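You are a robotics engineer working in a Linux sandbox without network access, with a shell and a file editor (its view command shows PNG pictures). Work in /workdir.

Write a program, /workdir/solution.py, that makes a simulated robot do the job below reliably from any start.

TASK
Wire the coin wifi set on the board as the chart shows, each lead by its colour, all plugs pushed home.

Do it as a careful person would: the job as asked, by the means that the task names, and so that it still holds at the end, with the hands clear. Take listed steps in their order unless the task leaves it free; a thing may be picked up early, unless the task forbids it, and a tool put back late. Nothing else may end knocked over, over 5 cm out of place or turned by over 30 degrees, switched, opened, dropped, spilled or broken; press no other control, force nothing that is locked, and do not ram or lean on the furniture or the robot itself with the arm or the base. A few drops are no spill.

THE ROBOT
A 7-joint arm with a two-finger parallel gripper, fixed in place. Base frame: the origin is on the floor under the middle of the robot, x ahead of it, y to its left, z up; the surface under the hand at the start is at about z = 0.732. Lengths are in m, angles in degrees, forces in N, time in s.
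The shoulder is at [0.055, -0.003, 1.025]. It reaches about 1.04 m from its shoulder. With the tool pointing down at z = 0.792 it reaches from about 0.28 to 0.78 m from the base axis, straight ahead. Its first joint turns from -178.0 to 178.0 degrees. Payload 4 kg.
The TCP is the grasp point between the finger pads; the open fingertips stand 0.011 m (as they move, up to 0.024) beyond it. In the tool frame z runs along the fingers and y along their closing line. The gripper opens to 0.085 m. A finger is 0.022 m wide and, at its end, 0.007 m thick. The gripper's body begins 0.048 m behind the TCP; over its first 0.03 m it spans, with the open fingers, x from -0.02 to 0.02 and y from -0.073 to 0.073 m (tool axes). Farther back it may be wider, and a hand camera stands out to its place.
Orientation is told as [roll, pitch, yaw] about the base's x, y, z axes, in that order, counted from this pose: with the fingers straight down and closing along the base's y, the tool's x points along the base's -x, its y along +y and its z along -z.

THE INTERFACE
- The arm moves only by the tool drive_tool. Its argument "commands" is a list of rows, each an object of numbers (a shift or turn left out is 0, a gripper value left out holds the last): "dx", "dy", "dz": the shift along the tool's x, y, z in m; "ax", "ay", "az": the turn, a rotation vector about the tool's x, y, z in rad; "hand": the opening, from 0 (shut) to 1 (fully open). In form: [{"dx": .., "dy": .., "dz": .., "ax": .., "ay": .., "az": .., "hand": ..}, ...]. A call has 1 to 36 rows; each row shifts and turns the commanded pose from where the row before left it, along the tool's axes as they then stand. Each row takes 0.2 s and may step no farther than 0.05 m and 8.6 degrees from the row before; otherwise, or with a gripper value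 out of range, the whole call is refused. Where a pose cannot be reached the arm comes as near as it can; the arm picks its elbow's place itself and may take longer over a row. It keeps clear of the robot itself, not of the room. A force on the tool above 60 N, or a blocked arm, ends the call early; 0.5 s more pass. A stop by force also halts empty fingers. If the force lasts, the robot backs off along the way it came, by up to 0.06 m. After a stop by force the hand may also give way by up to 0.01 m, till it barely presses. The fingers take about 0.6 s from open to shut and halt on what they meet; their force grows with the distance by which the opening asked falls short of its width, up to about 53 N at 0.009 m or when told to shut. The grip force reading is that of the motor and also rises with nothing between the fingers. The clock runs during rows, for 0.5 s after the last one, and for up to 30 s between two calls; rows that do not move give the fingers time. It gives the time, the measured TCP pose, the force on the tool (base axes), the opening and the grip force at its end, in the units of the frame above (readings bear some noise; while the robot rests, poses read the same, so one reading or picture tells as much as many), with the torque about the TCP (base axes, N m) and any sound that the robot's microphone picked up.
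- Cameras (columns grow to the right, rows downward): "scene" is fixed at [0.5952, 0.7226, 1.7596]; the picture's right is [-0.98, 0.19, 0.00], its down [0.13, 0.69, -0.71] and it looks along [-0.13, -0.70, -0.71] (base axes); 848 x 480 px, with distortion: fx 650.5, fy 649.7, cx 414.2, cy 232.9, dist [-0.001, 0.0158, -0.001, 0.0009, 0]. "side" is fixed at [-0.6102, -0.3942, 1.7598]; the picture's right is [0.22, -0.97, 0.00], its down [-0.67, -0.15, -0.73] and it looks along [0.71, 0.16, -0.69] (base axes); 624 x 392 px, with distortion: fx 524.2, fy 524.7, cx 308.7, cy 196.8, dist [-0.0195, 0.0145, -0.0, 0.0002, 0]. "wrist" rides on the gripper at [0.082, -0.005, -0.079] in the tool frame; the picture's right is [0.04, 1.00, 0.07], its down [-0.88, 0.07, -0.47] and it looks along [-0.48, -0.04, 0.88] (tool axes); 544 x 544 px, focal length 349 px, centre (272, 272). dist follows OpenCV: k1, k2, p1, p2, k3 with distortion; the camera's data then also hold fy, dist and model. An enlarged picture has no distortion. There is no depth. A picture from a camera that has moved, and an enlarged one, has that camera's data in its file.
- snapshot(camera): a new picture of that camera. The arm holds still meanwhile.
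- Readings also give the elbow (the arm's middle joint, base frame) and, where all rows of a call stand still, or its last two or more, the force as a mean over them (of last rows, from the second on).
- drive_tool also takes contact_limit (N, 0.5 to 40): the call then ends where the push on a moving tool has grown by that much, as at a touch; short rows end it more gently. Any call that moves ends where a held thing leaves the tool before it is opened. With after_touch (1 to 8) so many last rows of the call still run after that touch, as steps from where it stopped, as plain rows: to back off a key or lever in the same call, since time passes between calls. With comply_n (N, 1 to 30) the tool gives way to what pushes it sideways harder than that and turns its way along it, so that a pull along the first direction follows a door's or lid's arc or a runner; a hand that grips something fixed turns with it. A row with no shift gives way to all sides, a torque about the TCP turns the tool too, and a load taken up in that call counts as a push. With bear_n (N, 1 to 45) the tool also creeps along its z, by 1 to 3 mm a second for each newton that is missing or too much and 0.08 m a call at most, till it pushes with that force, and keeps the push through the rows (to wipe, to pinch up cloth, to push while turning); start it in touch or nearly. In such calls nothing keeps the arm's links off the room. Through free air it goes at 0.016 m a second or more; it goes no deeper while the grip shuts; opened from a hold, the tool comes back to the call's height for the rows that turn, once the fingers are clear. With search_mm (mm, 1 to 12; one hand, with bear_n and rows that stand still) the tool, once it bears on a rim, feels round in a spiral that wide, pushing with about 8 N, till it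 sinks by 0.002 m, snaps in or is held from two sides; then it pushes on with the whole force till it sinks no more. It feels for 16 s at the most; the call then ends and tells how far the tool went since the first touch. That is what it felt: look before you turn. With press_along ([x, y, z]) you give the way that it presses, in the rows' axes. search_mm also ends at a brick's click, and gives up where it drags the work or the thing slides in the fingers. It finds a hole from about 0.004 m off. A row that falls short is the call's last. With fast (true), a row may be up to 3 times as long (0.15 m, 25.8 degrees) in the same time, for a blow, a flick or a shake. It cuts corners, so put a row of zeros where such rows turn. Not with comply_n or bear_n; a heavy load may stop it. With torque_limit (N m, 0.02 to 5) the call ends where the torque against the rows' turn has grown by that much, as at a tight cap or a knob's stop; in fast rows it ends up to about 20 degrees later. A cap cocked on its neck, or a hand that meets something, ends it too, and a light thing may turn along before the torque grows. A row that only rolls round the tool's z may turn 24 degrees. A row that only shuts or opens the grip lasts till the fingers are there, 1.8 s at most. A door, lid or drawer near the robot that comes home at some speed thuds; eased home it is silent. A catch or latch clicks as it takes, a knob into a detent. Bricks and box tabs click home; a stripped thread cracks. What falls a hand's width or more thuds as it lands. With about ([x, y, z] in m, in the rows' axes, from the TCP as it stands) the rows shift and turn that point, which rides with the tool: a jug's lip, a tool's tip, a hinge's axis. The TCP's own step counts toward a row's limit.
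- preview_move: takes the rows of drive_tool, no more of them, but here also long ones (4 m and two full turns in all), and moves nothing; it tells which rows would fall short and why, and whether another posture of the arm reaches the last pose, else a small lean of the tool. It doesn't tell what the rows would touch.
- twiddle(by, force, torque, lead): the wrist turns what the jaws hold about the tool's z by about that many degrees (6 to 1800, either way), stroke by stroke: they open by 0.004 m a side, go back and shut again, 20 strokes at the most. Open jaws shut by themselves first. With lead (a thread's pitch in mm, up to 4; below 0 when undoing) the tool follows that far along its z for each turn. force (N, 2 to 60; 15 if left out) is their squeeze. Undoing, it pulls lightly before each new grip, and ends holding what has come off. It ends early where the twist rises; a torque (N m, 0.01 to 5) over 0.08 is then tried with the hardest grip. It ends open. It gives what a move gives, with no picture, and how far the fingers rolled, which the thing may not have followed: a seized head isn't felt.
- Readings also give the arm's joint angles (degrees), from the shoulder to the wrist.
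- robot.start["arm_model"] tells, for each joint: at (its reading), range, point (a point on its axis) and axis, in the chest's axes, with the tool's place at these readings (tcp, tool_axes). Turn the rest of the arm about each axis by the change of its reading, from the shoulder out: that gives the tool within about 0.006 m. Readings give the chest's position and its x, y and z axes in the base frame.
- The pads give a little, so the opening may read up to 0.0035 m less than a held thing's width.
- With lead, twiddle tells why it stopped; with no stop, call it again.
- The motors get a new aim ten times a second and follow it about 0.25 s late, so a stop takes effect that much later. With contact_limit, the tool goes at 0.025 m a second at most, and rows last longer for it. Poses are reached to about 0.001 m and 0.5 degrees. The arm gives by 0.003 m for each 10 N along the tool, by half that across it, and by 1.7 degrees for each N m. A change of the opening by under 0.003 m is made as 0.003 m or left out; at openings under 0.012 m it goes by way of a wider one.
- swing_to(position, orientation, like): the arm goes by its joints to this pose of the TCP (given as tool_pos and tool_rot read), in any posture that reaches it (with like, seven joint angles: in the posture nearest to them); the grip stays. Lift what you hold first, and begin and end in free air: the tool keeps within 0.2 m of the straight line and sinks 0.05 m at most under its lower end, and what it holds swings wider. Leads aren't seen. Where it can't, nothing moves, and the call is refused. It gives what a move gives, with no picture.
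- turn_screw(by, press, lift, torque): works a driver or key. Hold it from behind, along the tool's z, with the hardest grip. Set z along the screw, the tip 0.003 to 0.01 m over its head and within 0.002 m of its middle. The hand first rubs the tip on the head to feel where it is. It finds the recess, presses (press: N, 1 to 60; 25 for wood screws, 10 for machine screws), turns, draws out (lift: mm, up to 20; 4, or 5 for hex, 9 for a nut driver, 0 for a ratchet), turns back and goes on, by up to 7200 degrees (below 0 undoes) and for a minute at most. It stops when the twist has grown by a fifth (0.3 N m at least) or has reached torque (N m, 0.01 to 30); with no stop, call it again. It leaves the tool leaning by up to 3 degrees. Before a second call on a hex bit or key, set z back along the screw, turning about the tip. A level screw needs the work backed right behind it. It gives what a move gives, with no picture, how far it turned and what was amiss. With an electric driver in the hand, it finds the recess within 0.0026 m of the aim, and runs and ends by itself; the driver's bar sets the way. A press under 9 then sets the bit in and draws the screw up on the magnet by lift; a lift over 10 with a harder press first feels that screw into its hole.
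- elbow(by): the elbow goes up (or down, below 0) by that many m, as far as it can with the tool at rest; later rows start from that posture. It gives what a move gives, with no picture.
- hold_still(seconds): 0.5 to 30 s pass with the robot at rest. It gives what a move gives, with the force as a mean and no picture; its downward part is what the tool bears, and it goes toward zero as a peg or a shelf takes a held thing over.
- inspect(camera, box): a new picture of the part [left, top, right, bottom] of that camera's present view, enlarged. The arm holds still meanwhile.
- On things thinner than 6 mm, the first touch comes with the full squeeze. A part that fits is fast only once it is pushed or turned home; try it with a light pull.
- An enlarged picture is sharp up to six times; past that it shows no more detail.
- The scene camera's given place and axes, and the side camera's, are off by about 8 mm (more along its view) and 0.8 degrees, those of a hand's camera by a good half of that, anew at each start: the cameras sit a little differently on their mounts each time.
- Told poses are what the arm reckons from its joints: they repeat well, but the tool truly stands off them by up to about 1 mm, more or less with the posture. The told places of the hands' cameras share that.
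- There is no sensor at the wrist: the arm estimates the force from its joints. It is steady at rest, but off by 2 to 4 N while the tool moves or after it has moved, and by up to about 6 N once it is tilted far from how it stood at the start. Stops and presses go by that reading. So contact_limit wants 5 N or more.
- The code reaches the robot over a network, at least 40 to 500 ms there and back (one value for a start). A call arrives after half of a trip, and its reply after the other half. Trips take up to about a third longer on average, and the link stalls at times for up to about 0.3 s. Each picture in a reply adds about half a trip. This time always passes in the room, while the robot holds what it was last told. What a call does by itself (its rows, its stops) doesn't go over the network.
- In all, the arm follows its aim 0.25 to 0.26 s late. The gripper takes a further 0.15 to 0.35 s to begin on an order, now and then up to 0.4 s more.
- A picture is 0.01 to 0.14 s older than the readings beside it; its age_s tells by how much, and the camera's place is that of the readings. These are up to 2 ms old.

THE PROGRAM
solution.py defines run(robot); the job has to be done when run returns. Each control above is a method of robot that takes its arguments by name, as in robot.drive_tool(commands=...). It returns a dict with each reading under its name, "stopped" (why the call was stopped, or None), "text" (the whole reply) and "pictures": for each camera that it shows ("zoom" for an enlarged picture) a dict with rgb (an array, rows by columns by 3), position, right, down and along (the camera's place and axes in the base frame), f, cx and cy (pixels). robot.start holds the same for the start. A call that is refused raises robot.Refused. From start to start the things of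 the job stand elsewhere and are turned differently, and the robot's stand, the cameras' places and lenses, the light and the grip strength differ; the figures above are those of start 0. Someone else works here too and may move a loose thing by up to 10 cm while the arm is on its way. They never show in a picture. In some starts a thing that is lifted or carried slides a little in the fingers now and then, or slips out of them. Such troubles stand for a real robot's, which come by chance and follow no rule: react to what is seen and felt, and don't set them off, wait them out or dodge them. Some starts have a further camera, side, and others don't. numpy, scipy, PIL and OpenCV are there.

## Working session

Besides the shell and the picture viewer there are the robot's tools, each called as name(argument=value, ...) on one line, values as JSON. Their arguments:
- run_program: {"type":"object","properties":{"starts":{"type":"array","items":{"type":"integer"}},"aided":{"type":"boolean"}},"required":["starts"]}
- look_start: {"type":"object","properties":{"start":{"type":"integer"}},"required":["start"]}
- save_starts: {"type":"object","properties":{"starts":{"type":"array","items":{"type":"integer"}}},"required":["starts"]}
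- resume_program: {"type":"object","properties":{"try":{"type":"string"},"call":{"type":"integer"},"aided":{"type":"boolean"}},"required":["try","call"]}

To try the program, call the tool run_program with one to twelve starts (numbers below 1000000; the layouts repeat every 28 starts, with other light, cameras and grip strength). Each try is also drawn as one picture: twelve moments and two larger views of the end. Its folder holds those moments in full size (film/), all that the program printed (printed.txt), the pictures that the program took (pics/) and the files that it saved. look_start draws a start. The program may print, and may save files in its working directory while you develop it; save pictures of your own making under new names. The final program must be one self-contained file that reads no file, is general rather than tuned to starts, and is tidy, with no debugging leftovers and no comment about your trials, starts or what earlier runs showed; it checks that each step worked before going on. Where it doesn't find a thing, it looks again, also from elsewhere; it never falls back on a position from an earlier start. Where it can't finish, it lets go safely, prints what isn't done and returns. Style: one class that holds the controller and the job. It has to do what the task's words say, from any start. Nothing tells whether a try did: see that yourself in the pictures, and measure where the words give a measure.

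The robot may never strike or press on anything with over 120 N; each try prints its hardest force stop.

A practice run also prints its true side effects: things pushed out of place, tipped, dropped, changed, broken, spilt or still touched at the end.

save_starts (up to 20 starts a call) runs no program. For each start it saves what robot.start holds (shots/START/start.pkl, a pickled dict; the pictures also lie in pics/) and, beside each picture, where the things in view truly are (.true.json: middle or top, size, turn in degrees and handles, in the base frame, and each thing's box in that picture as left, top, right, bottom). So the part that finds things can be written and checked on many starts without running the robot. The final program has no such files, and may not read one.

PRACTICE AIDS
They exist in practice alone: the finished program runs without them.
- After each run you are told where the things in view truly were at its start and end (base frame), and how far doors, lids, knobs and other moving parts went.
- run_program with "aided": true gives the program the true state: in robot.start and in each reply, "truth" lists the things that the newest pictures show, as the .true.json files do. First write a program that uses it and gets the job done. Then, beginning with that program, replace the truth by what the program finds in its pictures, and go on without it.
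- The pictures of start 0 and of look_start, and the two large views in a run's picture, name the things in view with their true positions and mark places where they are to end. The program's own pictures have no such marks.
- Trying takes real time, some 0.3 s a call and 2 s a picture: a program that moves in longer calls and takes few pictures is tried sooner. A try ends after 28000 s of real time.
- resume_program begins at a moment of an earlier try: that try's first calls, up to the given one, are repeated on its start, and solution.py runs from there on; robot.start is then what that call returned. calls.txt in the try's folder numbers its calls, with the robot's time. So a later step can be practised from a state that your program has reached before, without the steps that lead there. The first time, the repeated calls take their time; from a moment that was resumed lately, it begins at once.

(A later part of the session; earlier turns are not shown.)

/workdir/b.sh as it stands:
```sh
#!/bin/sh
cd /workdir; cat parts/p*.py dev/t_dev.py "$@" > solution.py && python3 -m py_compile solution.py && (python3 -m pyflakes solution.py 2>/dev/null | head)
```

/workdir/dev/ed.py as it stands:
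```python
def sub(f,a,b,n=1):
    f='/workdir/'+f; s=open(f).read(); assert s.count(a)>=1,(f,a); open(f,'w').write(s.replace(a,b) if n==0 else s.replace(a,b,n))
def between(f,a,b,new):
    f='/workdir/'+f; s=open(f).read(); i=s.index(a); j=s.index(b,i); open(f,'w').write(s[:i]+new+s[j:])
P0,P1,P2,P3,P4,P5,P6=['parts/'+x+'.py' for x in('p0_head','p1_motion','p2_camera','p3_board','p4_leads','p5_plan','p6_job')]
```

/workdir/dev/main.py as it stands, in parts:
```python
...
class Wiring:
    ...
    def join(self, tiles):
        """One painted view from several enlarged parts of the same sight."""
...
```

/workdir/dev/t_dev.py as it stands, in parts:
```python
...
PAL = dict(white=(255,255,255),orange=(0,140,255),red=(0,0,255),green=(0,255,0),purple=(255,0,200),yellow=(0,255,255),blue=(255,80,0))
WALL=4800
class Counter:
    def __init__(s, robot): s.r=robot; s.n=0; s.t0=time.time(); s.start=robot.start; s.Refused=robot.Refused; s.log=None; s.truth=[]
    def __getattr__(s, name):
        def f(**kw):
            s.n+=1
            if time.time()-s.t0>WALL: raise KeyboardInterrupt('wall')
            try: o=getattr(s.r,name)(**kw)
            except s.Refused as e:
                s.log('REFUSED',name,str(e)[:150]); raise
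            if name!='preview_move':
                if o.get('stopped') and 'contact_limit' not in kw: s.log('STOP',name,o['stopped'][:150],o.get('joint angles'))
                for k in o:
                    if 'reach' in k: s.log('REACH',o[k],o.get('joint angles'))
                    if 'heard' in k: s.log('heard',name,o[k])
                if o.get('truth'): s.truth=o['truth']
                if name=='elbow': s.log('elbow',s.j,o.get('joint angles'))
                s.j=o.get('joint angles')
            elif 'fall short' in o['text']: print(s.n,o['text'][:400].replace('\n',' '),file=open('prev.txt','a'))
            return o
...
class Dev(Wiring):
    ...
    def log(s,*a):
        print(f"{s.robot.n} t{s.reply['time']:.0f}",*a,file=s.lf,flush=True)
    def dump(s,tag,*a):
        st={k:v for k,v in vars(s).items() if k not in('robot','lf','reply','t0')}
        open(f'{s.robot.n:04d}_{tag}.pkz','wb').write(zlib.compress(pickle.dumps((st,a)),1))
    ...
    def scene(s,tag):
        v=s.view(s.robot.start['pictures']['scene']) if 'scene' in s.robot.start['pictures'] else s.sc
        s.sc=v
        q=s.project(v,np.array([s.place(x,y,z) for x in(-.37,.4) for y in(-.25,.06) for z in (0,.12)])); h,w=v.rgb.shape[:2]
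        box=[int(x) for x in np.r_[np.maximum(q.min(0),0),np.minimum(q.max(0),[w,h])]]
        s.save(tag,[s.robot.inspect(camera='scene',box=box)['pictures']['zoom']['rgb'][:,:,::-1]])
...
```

run_program(starts=[151,152,153,154,155,157,158,159,160])

```text
start 151: the program ran to its end; ended at 2492 s after 1756 calls; force stops 1, the hardest at 60 N; side effects: none; picture: runs/027_start151/film.png
truly, at the start (base frame, m): blue lead middle [0.419, -0.46, 0.737]; blue plug middle [0.602, -0.325, 0.74], turned -53.0 degrees; blue plug middle [0.236, -0.593, 0.74], turned 126.0 degrees; red lead middle [0.551, -0.364, 0.737]; red plug middle [0.663, -0.294, 0.739], turned -58.0 degrees; red plug middle [0.44, -0.435, 0.739], turned 122.0 degrees; yellow lead middle [0.194, -0.532, 0.737]; yellow plug middle [0.332, -0.472, 0.74], turned -100.0 degrees; yellow plug middle [0.132, -0.672, 0.74], turned 139.0 degrees; orange lead middle [0.518, -0.245, 0.736]; orange plug middle [0.662, -0.141, 0.739], turned -36.0 degrees; orange plug middle [0.35, -0.317, 0.739], turned 116.0 degrees; white lead middle [0.132, -0.534, 0.736]; white plug middle [0.228, -0.444, 0.738], turned -56.0 degrees; white plug middle [0.044, -0.628, 0.738], turned 122.0 degrees; green lead middle [0.533, -0.211, 0.738]
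truly, at the end (base frame, m): blue lead middle [0.64, -0.395, 0.823]; blue plug middle [0.509, -0.462, 0.783], turned -143.0 degrees; blue plug middle [0.736, -0.31, 0.785], turned 37.0 degrees; red lead middle [0.688, -0.388, 0.837]; red plug middle [0.632, -0.39, 0.796], turned 81.0 degrees; red plug middle [0.685, -0.347, 0.787], turned 31.0 degrees; yellow lead middle [0.313, -0.652, 0.834]; yellow plug middle [0.358, -0.571, 0.783], turned 36.0 degrees; yellow plug middle [0.2, -0.682, 0.789], turned 36.0 degrees; orange lead middle [0.504, -0.539, 0.849]; orange plug middle [0.404, -0.597, 0.785], turned 115.0 degrees; orange plug middle [0.565, -0.438, 0.796], turned 42.0 degrees; white lead middle [0.585, -0.475, 0.846]; white plug middle [0.599, -0.414, 0.797], turned 36.0 degrees; white plug middle [0.528, -0.508, 0.786], turned 35.0 degrees; green lead middle [0.427, -0.504, 0.852]
Setback: the plug did not go in.
Setback: its plug did not lie so that it could be taken.
Setback: the lead was caught on the way.
Setback: the plug did not go in.
Setback: its plug did not lie so that it could be taken.
Setback: its plug did not lie so that it could be taken.
Setback: its plug did not lie so that it could be taken.
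Setback: its plug did not lie so that it could be taken.
Setback: its plug did not lie so that it could be taken.
Setback: its plug did not lie so that it could be taken.
Setback: its plug did not lie so that it could be taken.

start 152: the program ran to its end; ended at 1654 s after 1131 calls; force stops 0; side effects: none; picture: runs/027_start152/film.png
truly, at the start (base frame, m): blue lead middle [0.498, -0.043, 0.731]; blue plug middle [0.564, 0.163, 0.734], turned -27.0 degrees; blue plug middle [0.44, -0.26, 0.734], turned 171.0 degrees; red lead middle [0.482, 0.03, 0.731]; red plug middle [0.461, 0.156, 0.733], turned -14.0 degrees; red plug middle [0.516, -0.098, 0.733], turned -170.0 degrees; yellow lead middle [0.393, -0.31, 0.73]; yellow plug middle [0.423, -0.137, 0.734], turned -3.0 degrees; yellow plug middle [0.358, -0.482, 0.734], turned 173.0 degrees; orange lead middle [0.389, 0.018, 0.73]; orange plug middle [0.433, 0.198, 0.733], turned -8.0 degrees; orange plug middle [0.344, -0.162, 0.733], turned 170.0 degrees; white lead middle [0.39, -0.377, 0.732]; white plug middle [0.367, -0.249, 0.733], turned 0.0 degrees; white plug middle [0.409, -0.505, 0.732], turned -174.0 degrees; green lead middle [0.385, 0.108, 0.731]
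truly, at the end (base frame, m): blue lead middle [0.644, 0.015, 0.848]; blue plug middle [0.568, -0.093, 0.777], turned 76.0 degrees; blue plug middle [0.643, 0.17, 0.779], turned 75.0 degrees; red lead middle [0.655, 0.078, 0.829]; red plug middle [0.628, 0.108, 0.78], turned 57.0 degrees; red plug middle [0.615, 0.042, 0.79], turned 179.0 degrees; yellow lead middle [0.527, -0.366, 0.855]; yellow plug middle [0.523, -0.273, 0.777], turned 76.0 degrees; yellow plug middle [0.475, -0.46, 0.783], turned 76.0 degrees; orange lead middle [0.602, -0.135, 0.82]; orange plug middle [0.575, -0.264, 0.779], turned -179.0 degrees; orange plug middle [0.595, -0.038, 0.79], turned 49.0 degrees; white lead middle [0.634, -0.055, 0.84]; white plug middle [0.605, 0.002, 0.791], turned 78.0 degrees; white plug middle [0.612, -0.116, 0.78], turned 76.0 degrees; green lead middle [0.571, -0.182, 0.815]
Setback: its plug did not lie so that it could be taken.
Setback: its plug did not lie so that it could be taken.
Setback: its plug did not lie so that it could be taken.

start 153: the program ran to its end; ended at 1738 s after 1046 calls; force stops 0; side effects: none; picture: runs/027_start153/film.png
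truly, at the start (base frame, m): blue lead middle [0.496, -0.234, 0.738]; blue plug middle [0.643, -0.062, 0.741], turned -42.0 degrees; blue plug middle [0.361, -0.416, 0.741], turned 142.0 degrees; red lead middle [0.575, -0.148, 0.739]; red plug middle [0.617, -0.025, 0.74], turned -9.0 degrees; red plug middle [0.517, -0.266, 0.74], turned 149.0 degrees; yellow lead middle [0.321, -0.503, 0.738]; yellow plug middle [0.435, -0.368, 0.741], turned -40.0 degrees; yellow plug middle [0.207, -0.638, 0.741], turned 140.0 degrees; orange lead middle [0.505, -0.126, 0.738]; orange plug middle [0.587, 0.035, 0.74], turned -19.0 degrees; orange plug middle [0.406, -0.278, 0.74], turned 163.0 degrees; white lead middle [0.335, -0.403, 0.738]; white plug middle [0.377, -0.289, 0.739], turned 6.0 degrees; white plug middle [0.237, -0.481, 0.739], turned 108.0 degrees; green lead middle [0.497, -0.077, 0.738]
truly, at the end (base frame, m): blue lead middle [0.677, -0.207, 0.867]; blue plug middle [0.727, -0.089, 0.785], turned -126.0 degrees; blue plug middle [0.559, -0.306, 0.783], turned 54.0 degrees; red lead middle [0.695, -0.179, 0.853]; red plug middle [0.692, -0.139, 0.786], turned 66.0 degrees; red plug middle [0.653, -0.198, 0.796], turned 27.0 degrees; yellow lead middle [0.423, -0.54, 0.857]; yellow plug middle [0.336, -0.611, 0.788], turned 54.0 degrees; yellow plug middle [0.451, -0.455, 0.783], turned 54.0 degrees; orange lead middle [0.583, -0.376, 0.86]; orange plug middle [0.607, -0.263, 0.796], turned 41.0 degrees; orange plug middle [0.502, -0.465, 0.784], turned 65.0 degrees; white lead middle [0.627, -0.295, 0.851]; white plug middle [0.63, -0.23, 0.796], turned 54.0 degrees; white plug middle [0.59, -0.342, 0.786], turned 55.0 degrees; green lead middle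 [0.532, -0.397, 0.831]
Setback: its plug did not lie so that it could be taken.
Setback: its plug did not lie so that it could be taken.

start 154: the program ran to its end; ended at 1721 s after 1128 calls; force stops 0; side effects: none; picture: runs/027_start154/film.png
truly, at the start (base frame, m): blue lead middle [0.417, -0.413, 0.729]; blue plug middle [0.559, -0.236, 0.732], turned -39.0 degrees; blue plug middle [0.275, -0.59, 0.732], turned 142.0 degrees; red lead middle [0.528, -0.237, 0.729]; red plug middle [0.603, -0.128, 0.731], turned -35.0 degrees; red plug middle [0.453, -0.345, 0.731], turned 145.0 degrees; yellow lead middle [0.292, -0.573, 0.729]; yellow plug middle [0.428, -0.46, 0.732], turned -55.0 degrees; yellow plug middle [0.182, -0.706, 0.732], turned 130.0 degrees; orange lead middle [0.369, -0.333, 0.73]; orange plug middle [0.507, -0.221, 0.731], turned -55.0 degrees; orange plug middle [0.258, -0.446, 0.733], turned 157.0 degrees; white lead middle [0.194, -0.628, 0.729]; white plug middle [0.241, -0.505, 0.73], turned -21.0 degrees; white plug middle [0.147, -0.749, 0.73], turned 159.0 degrees; green lead middle [0.448, -0.184, 0.729]
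truly, at the end (base frame, m): blue lead middle [0.637, -0.377, 0.859]; blue plug middle [0.695, -0.253, 0.777], turned 50.0 degrees; blue plug middle [0.508, -0.452, 0.775], turned 50.0 degrees; red lead middle [0.659, -0.339, 0.841]; red plug middle [0.653, -0.301, 0.779], turned 42.0 degrees; red plug middle [0.611, -0.354, 0.789], turned 73.0 degrees; yellow lead middle [0.348, -0.671, 0.853]; yellow plug middle [0.257, -0.737, 0.782], turned 50.0 degrees; yellow plug middle [0.385, -0.592, 0.775], turned 49.0 degrees; orange lead middle [0.512, -0.529, 0.796]; orange plug middle [0.557, -0.416, 0.789], turned 61.0 degrees; orange plug middle [0.436, -0.608, 0.777], turned 40.0 degrees; white lead middle [0.579, -0.449, 0.842]; white plug middle [0.584, -0.385, 0.789], turned 49.0 degrees; white plug middle [0.536, -0.493, 0.778], turned 50.0 degrees; green lead middle [0.475, -0.526, 0.822]
Setback: its plug did not lie so that it could be taken.

start 155: the program ran to its end; ended at 2216 s after 1546 calls; force stops 1, the hardest at 373 N; side effects: none; picture: runs/027_start155/film.png
truly, at the start (base frame, m): blue lead middle [0.47, -0.251, 0.729]; blue plug middle [0.57, -0.063, 0.731], turned -12.0 degrees; blue plug middle [0.296, -0.382, 0.731], turned 114.0 degrees; red lead middle [0.629, -0.071, 0.728]; red plug middle [0.676, 0.04, 0.73], turned 13.0 degrees; red plug middle [0.562, -0.183, 0.73], turned 152.0 degrees; yellow lead middle [0.436, -0.245, 0.73]; yellow plug middle [0.459, -0.076, 0.732], turned 1.0 degrees; yellow plug middle [0.354, -0.4, 0.731], turned 145.0 degrees; orange lead middle [0.532, -0.032, 0.729]; orange plug middle [0.619, 0.129, 0.731], turned -46.0 degrees; orange plug middle [0.411, -0.138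, 0.73], turned 84.0 degrees; white lead middle [0.443, -0.337, 0.728]; white plug middle [0.533, -0.241, 0.729], turned -43.0 degrees; white plug middle [0.377, -0.444, 0.729], turned 159.0 degrees; green lead middle [0.56, 0.029, 0.728]
truly, at the end (base frame, m): blue lead middle [0.736, -0.122, 0.854]; blue plug middle [0.619, -0.21, 0.774], turned 57.0 degrees; blue plug middle [0.777, 0.014, 0.776], turned 58.0 degrees; red lead middle [0.759, -0.074, 0.825]; red plug middle [0.708, -0.099, 0.788], turned 131.0 degrees; red plug middle [0.742, -0.04, 0.778], turned 71.0 degrees; yellow lead middle [0.478, -0.456, 0.816]; yellow plug middle [0.411, -0.528, 0.78], turned 57.0 degrees; yellow plug middle [0.518, -0.366, 0.774], turned 57.0 degrees; orange lead middle [0.639, -0.277, 0.826]; orange plug middle [0.571, -0.374, 0.776], turned 153.0 degrees; orange plug middle [0.663, -0.168, 0.788], turned -147.0 degrees; white lead middle [0.674, -0.197, 0.824]; white plug middle [0.686, -0.134, 0.789], turned 57.0 degrees; white plug middle [0.653, -0.247, 0.777], turned -123.0 degrees; green lead middle [0.584, -0.31, 0.836]
Setback: the plug did not go in.
Setback: its plug did not lie so that it could be taken.
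The orange plug has come out of supply 12VB.
Setback: something lies under the fingers.
Setback: something lies under the fingers.
Setback: its plug did not lie so that it could be taken.

start 157: the program ran to its end; ended at 1717 s after 983 calls; force stops 0; side effects: none; picture: runs/027_start157/film.png
truly, at the start (base frame, m): blue lead middle [0.509, -0.06, 0.738]; blue plug middle [0.49, 0.165, 0.741], turned 5.0 degrees; blue plug middle [0.527, -0.286, 0.741], turned -175.0 degrees; red lead middle [0.451, 0.123, 0.738]; red plug middle [0.409, 0.241, 0.74], turned 39.0 degrees; red plug middle [0.462, -0.007, 0.74], turned 179.0 degrees; yellow lead middle [0.409, -0.252, 0.738]; yellow plug middle [0.375, -0.079, 0.741], turned 12.0 degrees; yellow plug middle [0.427, -0.428, 0.741], turned 178.0 degrees; orange lead middle [0.356, 0.025, 0.738]; orange plug middle [0.417, 0.197, 0.74], turned -12.0 degrees; orange plug middle [0.332, -0.143, 0.74], turned -148.0 degrees; white lead middle [0.383, -0.314, 0.738]; white plug middle [0.371, -0.191, 0.739], turned 18.0 degrees; white plug middle [0.349, -0.437, 0.739], turned 157.0 degrees; green lead middle [0.365, 0.145, 0.738]
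truly, at the end (base frame, m): blue lead middle [0.647, 0.09, 0.852]; blue plug middle [0.587, -0.042, 0.782], turned 88.0 degrees; blue plug middle [0.605, 0.231, 0.784], turned 88.0 degrees; red lead middle [0.63, 0.14, 0.85]; red plug middle [0.603, 0.17, 0.786], turned 83.0 degrees; red plug middle [0.605, 0.099, 0.795], turned 73.0 degrees; yellow lead middle [0.607, -0.309, 0.851]; yellow plug middle [0.581, -0.225, 0.782], turned 88.0 degrees; yellow plug middle [0.572, -0.42, 0.788], turned 88.0 degrees; orange lead middle [0.648, -0.091, 0.857]; orange plug middle [0.602, 0.02, 0.795], turned 65.0 degrees; orange plug middle [0.627, -0.206, 0.784], turned 99.0 degrees; white lead middle [0.64, 0.005, 0.846]; white plug middle [0.603, 0.06, 0.795], turned 88.0 degrees; white plug middle [0.632, -0.056, 0.786], turned 88.0 degrees; green lead middle [0.611, -0.123, 0.836]
Setback: its plug did not lie so that it could be taken.

start 158: the program ran to its end; ended at 1832 s after 1237 calls; force stops 0; side effects: none; picture: runs/027_start158/film.png
truly, at the start (base frame, m): blue lead middle [0.423, -0.398, 0.737]; blue plug middle [0.593, -0.26, 0.74], turned -52.0 degrees; blue plug middle [0.301, -0.566, 0.74], turned 134.0 degrees; red lead middle [0.556, -0.329, 0.737]; red plug middle [0.638, -0.237, 0.739], turned -2.0 degrees; red plug middle [0.468, -0.424, 0.739], turned 145.0 degrees; yellow lead middle [0.243, -0.514, 0.738]; yellow plug middle [0.393, -0.436, 0.74], turned -50.0 degrees; yellow plug middle [0.15, -0.622, 0.74], turned -170.0 degrees; orange lead middle [0.48, -0.259, 0.737]; orange plug middle [0.62, -0.138, 0.739], turned -49.0 degrees; orange plug middle [0.339, -0.379, 0.739], turned 131.0 degrees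; white lead middle [0.164, -0.489, 0.737]; white plug middle [0.255, -0.412, 0.738], turned -35.0 degrees; white plug middle [0.069, -0.554, 0.738], turned 108.0 degrees; green lead middle [0.546, -0.162, 0.737]
truly, at the end (base frame, m): blue lead middle [0.678, -0.397, 0.839]; blue plug middle [0.532, -0.44, 0.782], turned 39.0 degrees; blue plug middle [0.75, -0.275, 0.784], turned 39.0 degrees; red lead middle [0.688, -0.359, 0.853]; red plug middle [0.702, -0.314, 0.786], turned 21.0 degrees; red plug middle [0.65, -0.361, 0.795], turned -32.0 degrees; yellow lead middle [0.344, -0.632, 0.853]; yellow plug middle [0.389, -0.556, 0.782], turned 38.0 degrees; yellow plug middle [0.237, -0.677, 0.788], turned 41.0 degrees; orange lead middle [0.544, -0.511, 0.839]; orange plug middle [0.435, -0.579, 0.784], turned 176.0 degrees; orange plug middle [0.588, -0.411, 0.795], turned 60.0 degrees; white lead middle [0.606, -0.446, 0.836]; white plug middle [0.619, -0.386, 0.796], turned 40.0 degrees; white plug middle [0.552, -0.484, 0.785], turned 38.0 degrees; green lead middle [0.485, -0.51, 0.839]
Setback: the plug did not go in.
Setback: its plug did not lie so that it could be taken.

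start 159: the program ran to its end; ended at 2584 s after 1810 calls; force stops 0; side effects: none; picture: runs/027_start159/film.png
truly, at the start (base frame, m): blue lead middle [0.393, -0.376, 0.729]; blue plug middle [0.559, -0.22, 0.732], turned -45.0 degrees; blue plug middle [0.226, -0.529, 0.735], turned 133.0 degrees; red lead middle [0.53, -0.238, 0.731]; red plug middle [0.576, -0.133, 0.731], turned -17.0 degrees; red plug middle [0.424, -0.304, 0.732], turned 111.0 degrees; yellow lead middle [0.263, -0.476, 0.731]; yellow plug middle [0.372, -0.345, 0.732], turned -43.0 degrees; yellow plug middle [0.175, -0.606, 0.733], turned -178.0 degrees; orange lead middle [0.49, -0.214, 0.731]; orange plug middle [0.637, -0.102, 0.732], turned -47.0 degrees; orange plug middle [0.346, -0.326, 0.731], turned 119.0 degrees; white lead middle [0.127, -0.503, 0.729]; white plug middle [0.238, -0.441, 0.73], turned -55.0 degrees; white plug middle [0.015, -0.559, 0.73], turned 129.0 degrees; green lead middle [0.441, -0.107, 0.729]
truly, at the end (base frame, m): blue lead middle [0.619, -0.366, 0.83]; blue plug middle [0.483, -0.408, 0.775], turned 45.0 degrees; blue plug middle [0.689, -0.229, 0.777], turned 44.0 degrees; red lead middle [0.648, -0.313, 0.834]; red plug middle [0.642, -0.273, 0.779], turned 49.0 degrees; red plug middle [0.596, -0.321, 0.789], turned 58.0 degrees; yellow lead middle [0.278, -0.616, 0.805]; yellow plug middle [0.204, -0.667, 0.781], turned 43.0 degrees; yellow plug middle [0.347, -0.536, 0.775], turned 44.0 degrees; orange lead middle [0.483, -0.49, 0.848]; orange plug middle [0.536, -0.378, 0.789], turned -25.0 degrees; orange plug middle [0.396, -0.557, 0.777], turned 105.0 degrees; white lead middle [0.543, -0.425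, 0.821]; white plug middle [0.565, -0.35, 0.79], turned 44.0 degrees; white plug middle [0.507, -0.452, 0.778], turned -134.0 degrees; green lead middle [0.428, -0.477, 0.843]
Setback: the plug did not go in.
Setback: its plug did not lie so that it could be taken.
Setback: its loose plug was not to be seen.
Setback: its loose plug was not to be seen.
Setback: its loose plug was not to be seen.
Setback: the plug is not properly in the fingers.
Setback: the plug did not go in.
Setback: its plug did not lie so that it could be taken.
Setback: its plug did not lie so that it could be taken.
Setback: its plug did not lie so that it could be taken.
Setback: its plug did not lie so that it could be taken.
Setback: its plug did not lie so that it could be taken.

start 160: the program ran to its end; ended at 2918 s after 2603 calls; force stops 0; side effects: none; picture: runs/027_start160/film.png
truly, at the start (base frame, m): blue lead middle [0.532, -0.359, 0.732]; blue plug middle [0.693, -0.204, 0.731], turned -47.0 degrees; blue plug middle [0.435, -0.538, 0.766], turned 170.0 degrees; red lead middle [0.553, -0.318, 0.728]; red plug middle [0.616, -0.203, 0.73], turned -30.0 degrees; red plug middle [0.493, -0.435, 0.73], turned 151.0 degrees; yellow lead middle [0.32, -0.528, 0.728]; yellow plug middle [0.434, -0.392, 0.731], turned -47.0 degrees; yellow plug middle [0.2, -0.658, 0.731], turned 128.0 degrees; orange lead middle [0.549, -0.272, 0.728]; orange plug middle [0.637, -0.118, 0.73], turned -35.0 degrees; orange plug middle [0.405, -0.36, 0.73], turned 84.0 degrees; white lead middle [0.312, -0.515, 0.729]; white plug middle [0.438, -0.479, 0.73], turned -76.0 degrees; white plug middle [0.192, -0.561, 0.729], turned 115.0 degrees; green lead middle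 [0.456, -0.156, 0.726]
truly, at the end (base frame, m): blue lead middle [0.668, -0.42, 0.833]; blue plug middle [0.527, -0.47, 0.773], turned 44.0 degrees; blue plug middle [0.732, -0.29, 0.774], turned 44.0 degrees; red lead middle [0.688, -0.373, 0.837]; red plug middle [0.688, -0.331, 0.776], turned 48.0 degrees; red plug middle [0.639, -0.382, 0.785], turned 36.0 degrees; yellow lead middle [0.347, -0.673, 0.849]; yellow plug middle [0.25, -0.727, 0.778], turned 45.0 degrees; yellow plug middle [0.393, -0.596, 0.773], turned 44.0 degrees; orange lead middle [0.567, -0.559, 0.799]; orange plug middle [0.471, -0.686, 0.734], turned -152.0 degrees; orange plug middle [0.582, -0.436, 0.786], turned 33.0 degrees; white lead middle [0.604, -0.468, 0.83]; white plug middle [0.61, -0.409, 0.786], turned 44.0 degrees; white plug middle [0.549, -0.512, 0.776], turned 46.0 degrees; green lead middle [0.486, -0.539, 0.828]
Setback: the plug slipped out of the fingers.
Setback: the plug slipped out of the fingers.
Setback: its plug did not lie so that it could be taken.
Setback: its plug did not lie so that it could be taken.
Setback: its plug did not lie so that it could be taken.
Setback: its plug did not lie so that it could be taken.
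Setback: its plug did not lie so that it could be taken.
Setback: its plug did not lie so that it could be taken.
Setback: its plug did not lie so that it could be taken.
Setback: its plug did not lie so that it could be taken.
Setback: its plug did not lie so that it could be taken.
Setback: its plug did not lie so that it could be taken.
Setback: its plug did not lie so that it could be taken.
Setback: its plug did not lie so that it could be taken.
Setback: its plug did not lie so that it could be taken.
Setback: its plug did not lie so that it could be taken.
Setback: its plug did not lie so that it could be taken.
Setback: its plug did not lie so that it could be taken.
Setback: its plug did not lie so that it could be taken.
Setback: its plug did not lie so that it could be taken.
Setback: its plug did not lie so that it could be taken.
Setback: its plug did not lie so that it could be taken.
Setback: its plug did not lie so that it could be taken.
Setback: its plug did not lie so that it could be taken.
Setback: its plug did not lie so that it could be taken.
Setback: its plug did not lie so that it could be taken.
Setback: its plug did not lie so that it could be taken.
Not done: the orange lead is not in injector 12V.
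```

```bash
cd /workdir; ls runs/027_start155 runs/027_start155/film; ls runs/027_start155/pics | wc -l; cat runs/027_start155/printed.txt; awk '{ $1="";$2="";$3=""; print}' runs/027_start155/calls.txt | sort | uniq -c; cat dev/t_res.py; sed -n 60,140p dev/t_dev.py
```

```text
runs/027_start155:
calls.txt
film
film.png
pics
printed.txt
solution.py

runs/027_start155/film:
00_0s.png
01_52s.png
02_117s.png
03_196s.png
04_334s.png
05_525s.png
06_805s.png
07_1000s.png
08_1240s.png
09_1536s.png
10_1893s.png
11_2216s.png
734
Setback: the plug did not go in.
Setback: its plug did not lie so that it could be taken.
The orange plug has come out of supply 12VB.
Setback: something lies under the fingers.
Setback: something lies under the fingers.
Setback: its plug did not lie so that it could be taken.
    934    drive_tool
      4    elbow
    350    inspect
    225    preview_move
     14    snapshot
     19    swing_to

import glob, os
def restore(robot):
    """finds the dump of the resumed moment by the robot's time"""
    for run,n in MOMENTS:
        ts=[l.split()[1] for l in open(f'/workdir/runs/{run}/log.txt') if l.split()[:1]==[str(n)]]
        if ts and abs(float(ts[0][1:])-robot.start['time'])<3: break
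    else: raise SystemExit('no moment')
    def last(tag):
        f=[f for f in sorted(glob.glob(f'/workdir/runs/{run}/*_{tag}.pkz')) if int(os.path.basename(f)[:4])<=n][-1]
        return pickle.loads(zlib.decompress(open(f,'rb').read()))
    d=Dev.__new__(Dev); d.__dict__.update(last('*')[0]); d.t0=time.time(); d.lf=open('log.txt','w'); d.robot=Counter(robot); d.robot.log=d.log
    d.reply=robot.start; d.read(d.robot.hold_still(seconds=0.5)); d.log('resumed',run,n)
    return d,last
            V,L,P=a; s.log(tag,len(V),' | '.join(s.pl(p) for p in P)); s.dump(tag,*a); ims=[]
            for v in V[1::2]:
                im=s.flat(v)
                for p in P:
                    u,w=s.project(v,np.array([p.middle+.02*p.axis,p.middle+0.045*p.axis])).astype(int).tolist(); cv2.arrowedLine(im,u,w,(255,255,0),2)
                ims.append(im[:660])
            s.save(tag,ims)
        elif tag=='measure':
            V,p=a; s.log(tag,s.pl(p),s.tr(p)); s.save(tag,[s.draw(v,p) for v in V]); s.dump(tag,*a)
        elif tag=='plan':
            p,so,L,O,o=a; s.dump(tag,p,so,L,o)
            s.log(tag,so,len(O),f'NONE best {O[0].cost if O else 9:.1f}' if o is None else f"cost {o.cost:.2f} slant {np.degrees(np.arccos(o.hold.R[:,2]@p.axis)):.0f} clutter {o.hold.clutter:.1f} open {o.hold.opening*1000:.0f} room {o.hold.room*1000:.1f} rolls {np.array(o.rolls)} swerve {o.swerve:.0f} n {len(o.route)} cam {'B' if o.hold.R[:,0]@p.axis<0 else 'A'} yz {o.hold.R[2,1]:.2f}")
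        elif tag=='pre':
            v,seen,p=a; s.log(tag,f'{seen.fit:.2f}',(seen.middle-p.middle)@p.axes*1000,'twist',round(heading(seen.axes[:,1]@p.axes[:,1:]))); s.save(tag,[s.draw(v,seen)])
        elif tag=='grip':
            h,held=a; s.log(tag,f'w {s.width*1000:.1f} gap {h.gap*1000:.1f} dp',(s.p-h.p)*1000,s.force)
        elif tag=='hand':
            v,p,h=a; s.log(tag,f'{p.fit:.2f} w {s.width*1000:.1f}',((p.middle-s.p)@s.R-h.middle)@h.axes*1000,np.degrees(Rotation.from_matrix(h.axes.T@s.R.T@p.axes).as_rotvec()),s.tr(p),s.joints.round(),s.force); s.save(tag,[s.draw(v,p)]); s.dump(tag,*a)
        elif tag=='search':
            d,f,m=a; s.log(tag,f'depth {d*1000:.1f}',f@s.axes,m@s.axes*1000,{k:v for k,v in s.reply.items() if k not in s.robot.start and k not in('heard','truth','force mean')},s.reply['stopped'])
        elif tag=='pinch':
            p,g=a; s.log(tag,f'cost {p.cost:.1f} w {s.width*1000:.1f}',s.local(p.part.middle)*1000,'span',round(p.part.span,3),'goal',s.local(g.middle)*1000,round(heading(g.axis@s.axes)),round(g.cost,1))
        elif tag=='check': s.dump(tag,*a)
        elif tag=='stands':
            so,q,h=a; s.st=getattr(s,'st','')+f"{so[:3]}{so[-3:]} {q.fit:.2f} {(q.middle-h.middle)[2]*1000:.1f}|"
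        elif tag in('tug','hooked'): s.log(tag.upper(),*a,s.local(s.p)*1000,s.force@s.axes,s.reply['stopped'][:90] if s.reply['stopped'] else ''); s.scene(tag)
        elif tag=='press':
            d,l,m=a; k=int(np.argmax(np.array(d)*1000+np.array(l)/20)); m=np.array(m); s.log(tag,' '.join(f'{x*1000:.1f}:{y:.0f}' for x,y in zip(d[1:k+1],l[1:])),'top',m[k],'end',m[-1],f'{l[-1]:.0f}')
        elif tag in('seated','setback'):
            s.log(tag.upper(),*a); s.dump('state'); s.scene(tag)
        else: s.log(tag,*a)
    def scene(s,tag):
        v=s.view(s.robot.start['pictures']['scene']) if 'scene' in s.robot.start['pictures'] else s.sc
        s.sc=v
        q=s.project(v,np.array([s.place(x,y,z) for x in(-.37,.4) for y in(-.25,.06) for z in (0,.12)])); h,w=v.rgb.shape[:2]
        box=[int(x) for x in np.r_[np.maximum(q.min(0),0),np.minimum(q.max(0),[w,h])]]
        s.save(tag,[s.robot.inspect(camera='scene',box=box)['pictures']['zoom']['rgb'][:,:,::-1]])
    def check_sockets(s):
        s.st=''; b=set(s.seated); super().check_sockets(); s.log('CHECK lost',b-s.seated,s.st)
    def find_board(s):
        super().find_board(); s.log('board',True,s.origin*1000,heading(s.axes[:,0]),s.scale); s.dump('state')
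def run(robot):
    d=Dev(robot)
    try:
        with contextlib.redirect_stdout(open('out.txt','w')): d.work()
    except BaseException:
        d.log(traceback.format_exc()); print(traceback.format_exc()[-300:])
    import resource; d.log('END',len(d.seated),f'wall {time.time()-d.t0:.0f} cpu {time.process_time():.0f} MB',resource.getrusage(0).ru_maxrss//1024); print('seated',len(d.seated))
```

View /workdir/runs/027_start155/film.png

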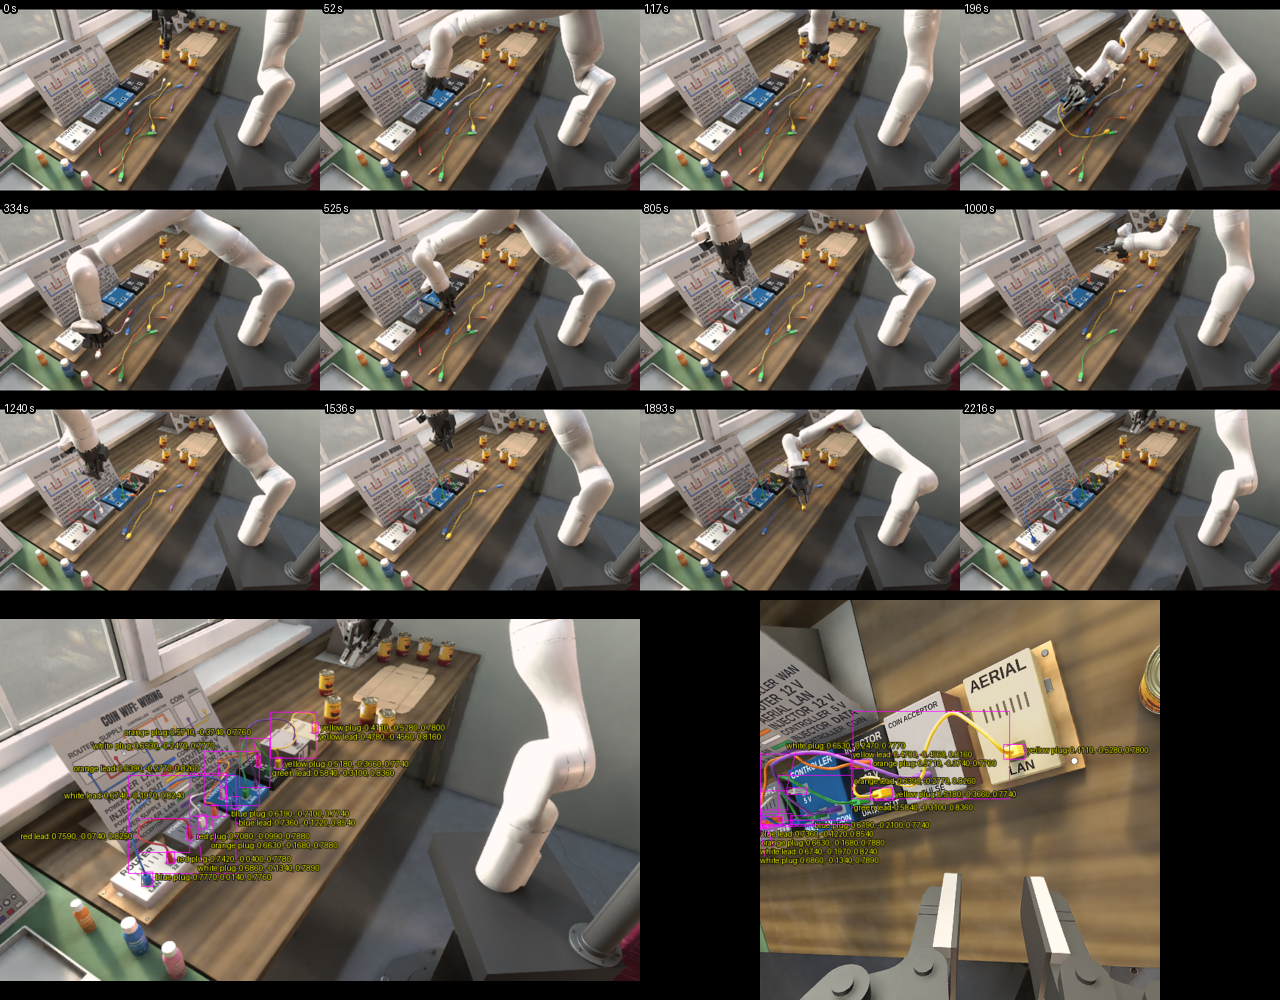

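```bash
cd /workdir && cat > dev/tl.py <<'E'
import sys
L=[l.split() for l in open(f'/workdir/runs/{sys.argv[1]}/calls.txt')]
a,b=int(sys.argv[2]),int(sys.argv[3]); t0=0; out=[]
for n,t,_,name in (l[:4] for l in L):
    n=int(n); t=float(t)
    if a<=n<=b:
        s={'drive_tool':f'{t-t0:.1f}','inspect':'I','snapshot':'S','preview_move':'p','swing_to':f'SW{t-t0:.1f}','elbow':f'EL{t-t0:.1f}'}[name]
        out.append((f'\n[{n} t{t:.0f}] ' if n%40==0 else '')+s)
    t0=t
print(' '.join(out))
E
python3 dev/tl.py 027_start155 60 1546; head -3 runs/027_start155/calls.txt; cat runs/027_start155/pics/100_zoom.json
```

```text
3.1 2.5 S I SW4.2 1.3 S I p 3.2 I I SW4.3 1.5 I I p 2.2 I I 
[80 t82] p 2.3 I I p 2.3 I I p 2.0 I I p 1.6 I I p 3.0 1.8 I p 2.0 I p 2.4 I p 1.4 I p 2.6 I p 2.0 I p 1.2 p 3.0 1.8 
[120 t128] 1.2 2.0 1.0 1.0 1.1 I 1.7 1.0 1.0 1.0 2.0 0.8 1.6 p 1.4 9.6 9.7 9.7 8.3 EL4.4 I 1.2 1.0 1.0 1.0 0.8 0.9 0.8 0.8 0.8 0.8 1.5 1.0 1.0 1.1 1.0 1.0 1.1 1.5 7.8 
[160 t221] 9.2 7.8 5.9 1.8 1.6 9.7 p 3.0 1.6 I I p 2.1 I I p 2.4 I I p 2.2 I p 1.9 I p 1.8 I p 2.6 I p 1.9 I p 1.9 I p 2.2 I 
[200 t278] p 2.3 I SW3.9 1.2 I p 2.0 p 3.0 1.8 6.5 1.0 1.0 1.0 2.4 0.8 1.8 1.4 13.2 10.1 3.3 1.6 1.8 8.4 p 3.0 1.6 I I p 1.8 I I p 2.0 I I p 2.3 
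[240 t361] I I p 2.3 I I p 2.2 I I p 1.9 I I p 3.7 1.8 I p 2.8 I p 2.3 I p 3.2 I p 2.5 I p 1.9 I p 2.6 I p 2.2 I p 
[280 t404] 2.1 I p 1.6 p 3.0 1.8 1.3 1.8 1.0 I 1.6 1.0 1.0 1.0 1.9 0.8 1.8 1.4 9.6 10.1 7.7 5.2 I 1.2 1.0 1.0 1.0 0.8 0.8 0.8 0.8 0.9 0.8 0.8 2.6 0.8 0.8 2.6 0.8 
[320 t477] 0.8 0.8 2.7 0.8 0.8 0.8 0.8 0.8 0.8 0.8 0.8 1.6 3.0 6.5 SW4.9 1.2 I I p 2.1 I I p 2.3 I I p 1.8 I p 2.3 I p 2.2 I p 1.2 p 1.6 1.3 
[360 t525] 1.8 1.0 1.0 I 1.7 1.0 1.0 1.2 0.9 1.8 1.3 3.5 7.6 4.3 I 1.1 0.8 0.8 0.8 0.9 0.8 0.8 0.8 0.8 0.8 1.0 1.0 1.2 1.1 1.0 0.8 0.8 0.9 0.8 0.9 0.8 0.8 1.1 1.0 1.0 
[400 t575] 1.0 0.8 0.8 0.8 0.9 0.8 1.0 0.8 0.8 0.8 0.8 0.9 0.8 0.8 0.8 1.0 1.0 1.0 0.8 0.8 0.8 0.8 0.8 0.8 0.9 0.8 0.8 0.8 0.9 0.8 0.8 2.0 3.0 7.1 p 3.0 1.2 I I p 
[440 t620] 2.4 I I p 2.0 I I p 2.5 I p 2.4 I p 2.0 I p 1.2 p 3.4 1.2 1.8 1.0 1.0 1.0 I 1.6 1.1 1.1 1.0 1.4 0.8 1.8 1.5 9.9 4.3 3.0 5.9 6.3 EL3.9 
[480 t687] I 1.2 1.0 1.0 1.1 0.9 0.8 0.8 0.8 0.8 0.8 0.8 0.8 0.8 0.9 0.8 0.8 0.8 0.8 0.8 1.6 3.0 7.2 SW5.3 1.3 I I p 2.0 I I p 2.2 I I p 2.0 I p 2.0 
[520 t733] I p 2.0 I p 1.2 p 1.8 1.2 1.8 1.0 1.0 1.0 I 1.6 1.1 1.0 1.0 1.4 0.8 1.6 1.4 9.2 9.6 I 1.1 1.0 1.1 1.0 0.8 0.8 0.8 0.8 0.8 0.9 0.7 0.9 0.7 0.9 0.8 
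[560 t789] 0.8 0.8 1.6 3.1 6.2 p 2.5 I I p 1.6 I I p 2.0 I I p 2.2 I I p 2.0 I I p 1.9 I p 1.9 I p 2.1 I p 1.2 SW5.6 1.3 1.2 1.8 
[600 t835] I 1.7 1.9 0.8 1.6 1.4 9.8 9.2 7.8 9.7 6.6 I 1.1 1.0 0.8 0.8 0.8 0.9 0.8 0.8 0.8 0.8 0.8 0.8 0.8 0.8 0.8 0.9 0.8 1.6 3.0 6.4 SW5.1 1.2 I I p 2.1 I I 
[640 t921] p 2.2 I I p 1.6 I p 1.8 I p 2.5 I p 1.2 p 2.3 1.2 1.8 1.0 1.1 1.0 I 1.6 1.0 1.6 0.8 1.9 1.4 5.7 9.9 2.8 I 1.1 1.0 1.0 1.1 0.8 0.8 0.8 
[680 t976] 0.8 0.8 0.8 0.9 0.8 0.8 0.8 0.9 0.7 0.9 0.7 0.8 0.9 0.8 0.9 1.8 3.0 7.6 p 3.3 I I SW4.1 1.2 I I p 2.2 I I p 2.5 I p 3.0 I p 1.9 I p 
[720 t1024] 1.2 p 2.6 1.2 1.8 I 1.7 1.0 1.0 1.0 1.9 0.8 1.6 1.4 9.7 8.1 7.9 7.7 3.1 I 1.1 1.1 1.0 1.0 0.8 0.8 0.8 0.8 0.8 0.8 0.9 2.6 0.9 0.8 0.8 2.6 0.8 0.8 0.8 2.6 
[760 t1100] 0.8 0.8 0.9 0.8 0.8 0.9 0.8 0.8 2.0 3.0 7.0 p 3.4 I I SW10.1 1.2 I I p 2.2 I I p 1.8 I p 2.2 I p 2.1 I p 1.2 p 2.1 1.1 1.9 1.0 1.0 
[800 t1155] 1.0 I 1.7 1.0 1.4 0.8 1.6 p 1.4 6.5 7.4 I 1.1 0.8 0.8 0.9 0.8 0.9 0.8 0.8 2.0 1.0 1.5 1.3 0.9 0.7 0.9 0.8 0.8 0.8 0.9 0.8 0.8 0.9 0.8 2.2 3.0 6.0 p 3.4 
[840 t1214] I I p 2.6 I I p 2.8 I I p 2.8 I I p 2.1 I I p 2.9 I I SW4.3 1.2 I p 2.0 I p 2.2 I p 2.3 I I p 1.9 I I p 
[880 t1248] 2.2 I I p 2.3 I I p 1.9 I I p 2.2 I p 2.0 I p 2.0 I p 1.4 p 3.0 2.8 1.2 1.8 1.0 I 1.6 1.5 0.8 1.8 1.4 3.5 3.7 9.5 3.5 I 1.1 
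[920 t1305] 0.8 0.8 0.8 0.8 0.9 0.8 0.8 0.8 0.8 0.8 0.9 0.9 0.8 0.8 0.8 0.8 0.8 1.4 3.0 6.0 p 2.4 I I p 2.2 I I p 2.3 I I p 2.2 I I p 1.7 I I 
[960 t1344] p 2.8 I p 2.6 I p 2.3 I p 1.6 p 3.4 1.2 1.8 1.0 1.0 1.1 I 1.6 1.0 1.1 1.6 0.8 1.8 1.4 9.7 9.8 9.7 7.4 I 1.3 1.0 1.0 1.0 0.9 0.8 0.9 0.8 0.8 
[1000 t1420] 0.8 0.9 0.8 0.8 0.8 0.9 0.8 0.8 0.8 1.8 3.0 7.0 p 3.5 I I SW5.4 1.2 I I p 2.1 I I p 2.9 I p 1.8 I p 1.9 I p 1.3 p 3.0 1.2 1.8 I 
[1040 t1470] 1.6 2.0 0.8 1.8 1.4 5.2 9.7 3.6 I 1.1 1.1 1.0 1.0 0.8 0.9 0.8 0.8 0.9 0.8 0.8 0.9 0.8 0.8 0.8 0.8 0.8 0.8 2.0 3.0 6.5 p 2.7 I I SW4.0 1.2 I I p 2.3 
[1080 t1533] I I p 2.1 I I p 1.9 I I p 2.4 I p 2.8 I p 2.0 I p 1.6 p 3.0 1.8 1.2 1.9 1.0 1.0 1.0 I 1.7 1.0 1.0 1.0 1.4 9.7 p 3.0 1.8 I 
[1120 t1584] I p 1.6 I I p 2.1 I I p 2.3 I I p 2.3 I I p 2.2 I I p 2.1 I I p 4.7 I SW5.8 1.2 I p 2.0 I p 1.2 p 3.0 1.9 1.3 
[1160 t1630] 1.7 1.0 1.1 1.0 I 1.7 1.3 9.8 p 3.0 1.4 I I p 1.7 I I p 2.1 I I p 2.2 I I p 2.0 I I p 2.5 I p 1.7 I p 1.9 I p 1.6 
[1200 t1673] p 3.0 1.2 1.9 1.0 1.0 1.0 I 1.7 1.9 0.8 1.8 1.5 9.8 8.0 6.1 9.6 7.7 I 1.1 1.0 1.1 1.0 0.8 0.8 0.8 0.8 0.8 0.9 0.8 0.8 0.8 0.8 1.6 3.0 1.8 0.8 0.8 I I 
[1240 t1753] 0.9 0.8 I I 0.8 0.8 I I 5.7 I p 1.9 I p 2.0 I p 1.6 I p 1.9 I p 2.4 I p 1.6 I p 1.8 I p 2.1 I p 2.5 I I p 2.2 
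[1280 t1786] I I p 2.2 I I p 2.0 I p 1.8 I p 2.6 I p 1.4 I p 2.3 I p 1.9 I p 1.6 p 1.9 6.4 1.0 2.2 2.0 1.4 10.8 1.6 1.9 8.4 p 2.8 I 
[1320 t1865] I p 2.2 I I p 2.3 I I p 2.2 I p 3.2 I p 1.8 I p 1.6 p 3.1 2.8 EL1.9 1.2 1.9 1.0 1.0 1.1 I 1.7 1.0 1.4 0.8 1.9 1.4 8.7 9.3 3.1 I 
[1360 t1927] 1.1 0.8 0.9 0.9 0.8 0.8 0.8 0.8 0.8 0.8 0.8 0.8 0.8 0.8 1.0 2.0 3.0 6.2 p 3.2 1.6 I I p 1.9 I I p 2.3 I I p 2.2 I I p 1.8 I I p 
[1400 t1970] 2.1 I p 2.2 I SW4.0 1.2 I p 1.2 p 3.1 1.6 1.2 1.9 1.0 I 1.6 1.1 1.0 1.0 2.0 0.9 1.8 1.4 9.6 9.3 7.1 8.0 10.0 6.7 I 1.2 0.8 0.8 1.0 0.8 0.9 0.8 0.8 
[1440 t2059] 0.8 1.6 3.0 7.2 SW4.0 1.2 I I p 2.4 I I p 2.0 I I p 2.2 I p 2.4 I p 2.1 I p 1.2 p 2.0 1.2 1.8 1.0 I 1.7 1.0 2.1 0.8 1.7 1.4 7.5 
[1480 t2125] 10.0 3.6 EL4.5 I 1.2 0.9 0.9 0.8 0.8 0.8 0.8 0.8 0.9 0.8 3.2 0.8 0.9 0.7 0.8 3.1 0.8 0.8 0.8 0.8 0.8 0.8 0.8 0.8 1.6 3.0 7.6 p 3.2 I I SW12.8 1.3 I I p 
[1520 t2191] 2.8 I I p 2.6 I I p 2.2 I I p 2.9 I I SW4.5 1.2 I I p 3.1 I I SW4.7 1.2 I I
1 1.6 s drive_tool
2 2.9 s preview_move
3 5.9 s drive_toolcat: runs/027_start155/pics/100_zoom.json: No such file or directory
```

```bash
cd /workdir && cp solution.py old/v9/solution_clean.py && cd dev && python3 - <<'E'
from ed import *
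sub('dev/t_dev.py',"""                if o.get('stopped') and 'contact_limit' not in kw: s.log('STOP',name,o['stopped'][:150],o.get('joint angles'))
""","""                if o.get('stopped') and ('contact_limit' not in kw or 'as much as was asked' not in o['stopped']): s.log('STOP',name,o['stopped'][:250],o.get('joint angles'))
                pickle.dump((s.n,name,kw,{k:v for k,v in o.items() if k not in('pictures','truth','arm_model')}),s.tf); s.tf.flush()
""")
sub('dev/t_dev.py',"s.truth=[]\n","s.truth=[]; s.tf=open('trace.pk','wb')\n")
sub('dev/t_dev.py',"    def scene(s,tag):\n","    def scene(s,tag):\n        if not SCENE: return\n")
sub('dev/t_dev.py',"WALL=4800\n","WALL=4800\nSCENE=False\n")
E
cd ..; ./b.sh; ls runs/027_start155/pics | sed -n '200,204p'
```

```text
1188_zoom.png
1191_zoom.json
1191_zoom.png
1192_zoom.json
1192_zoom.png
```

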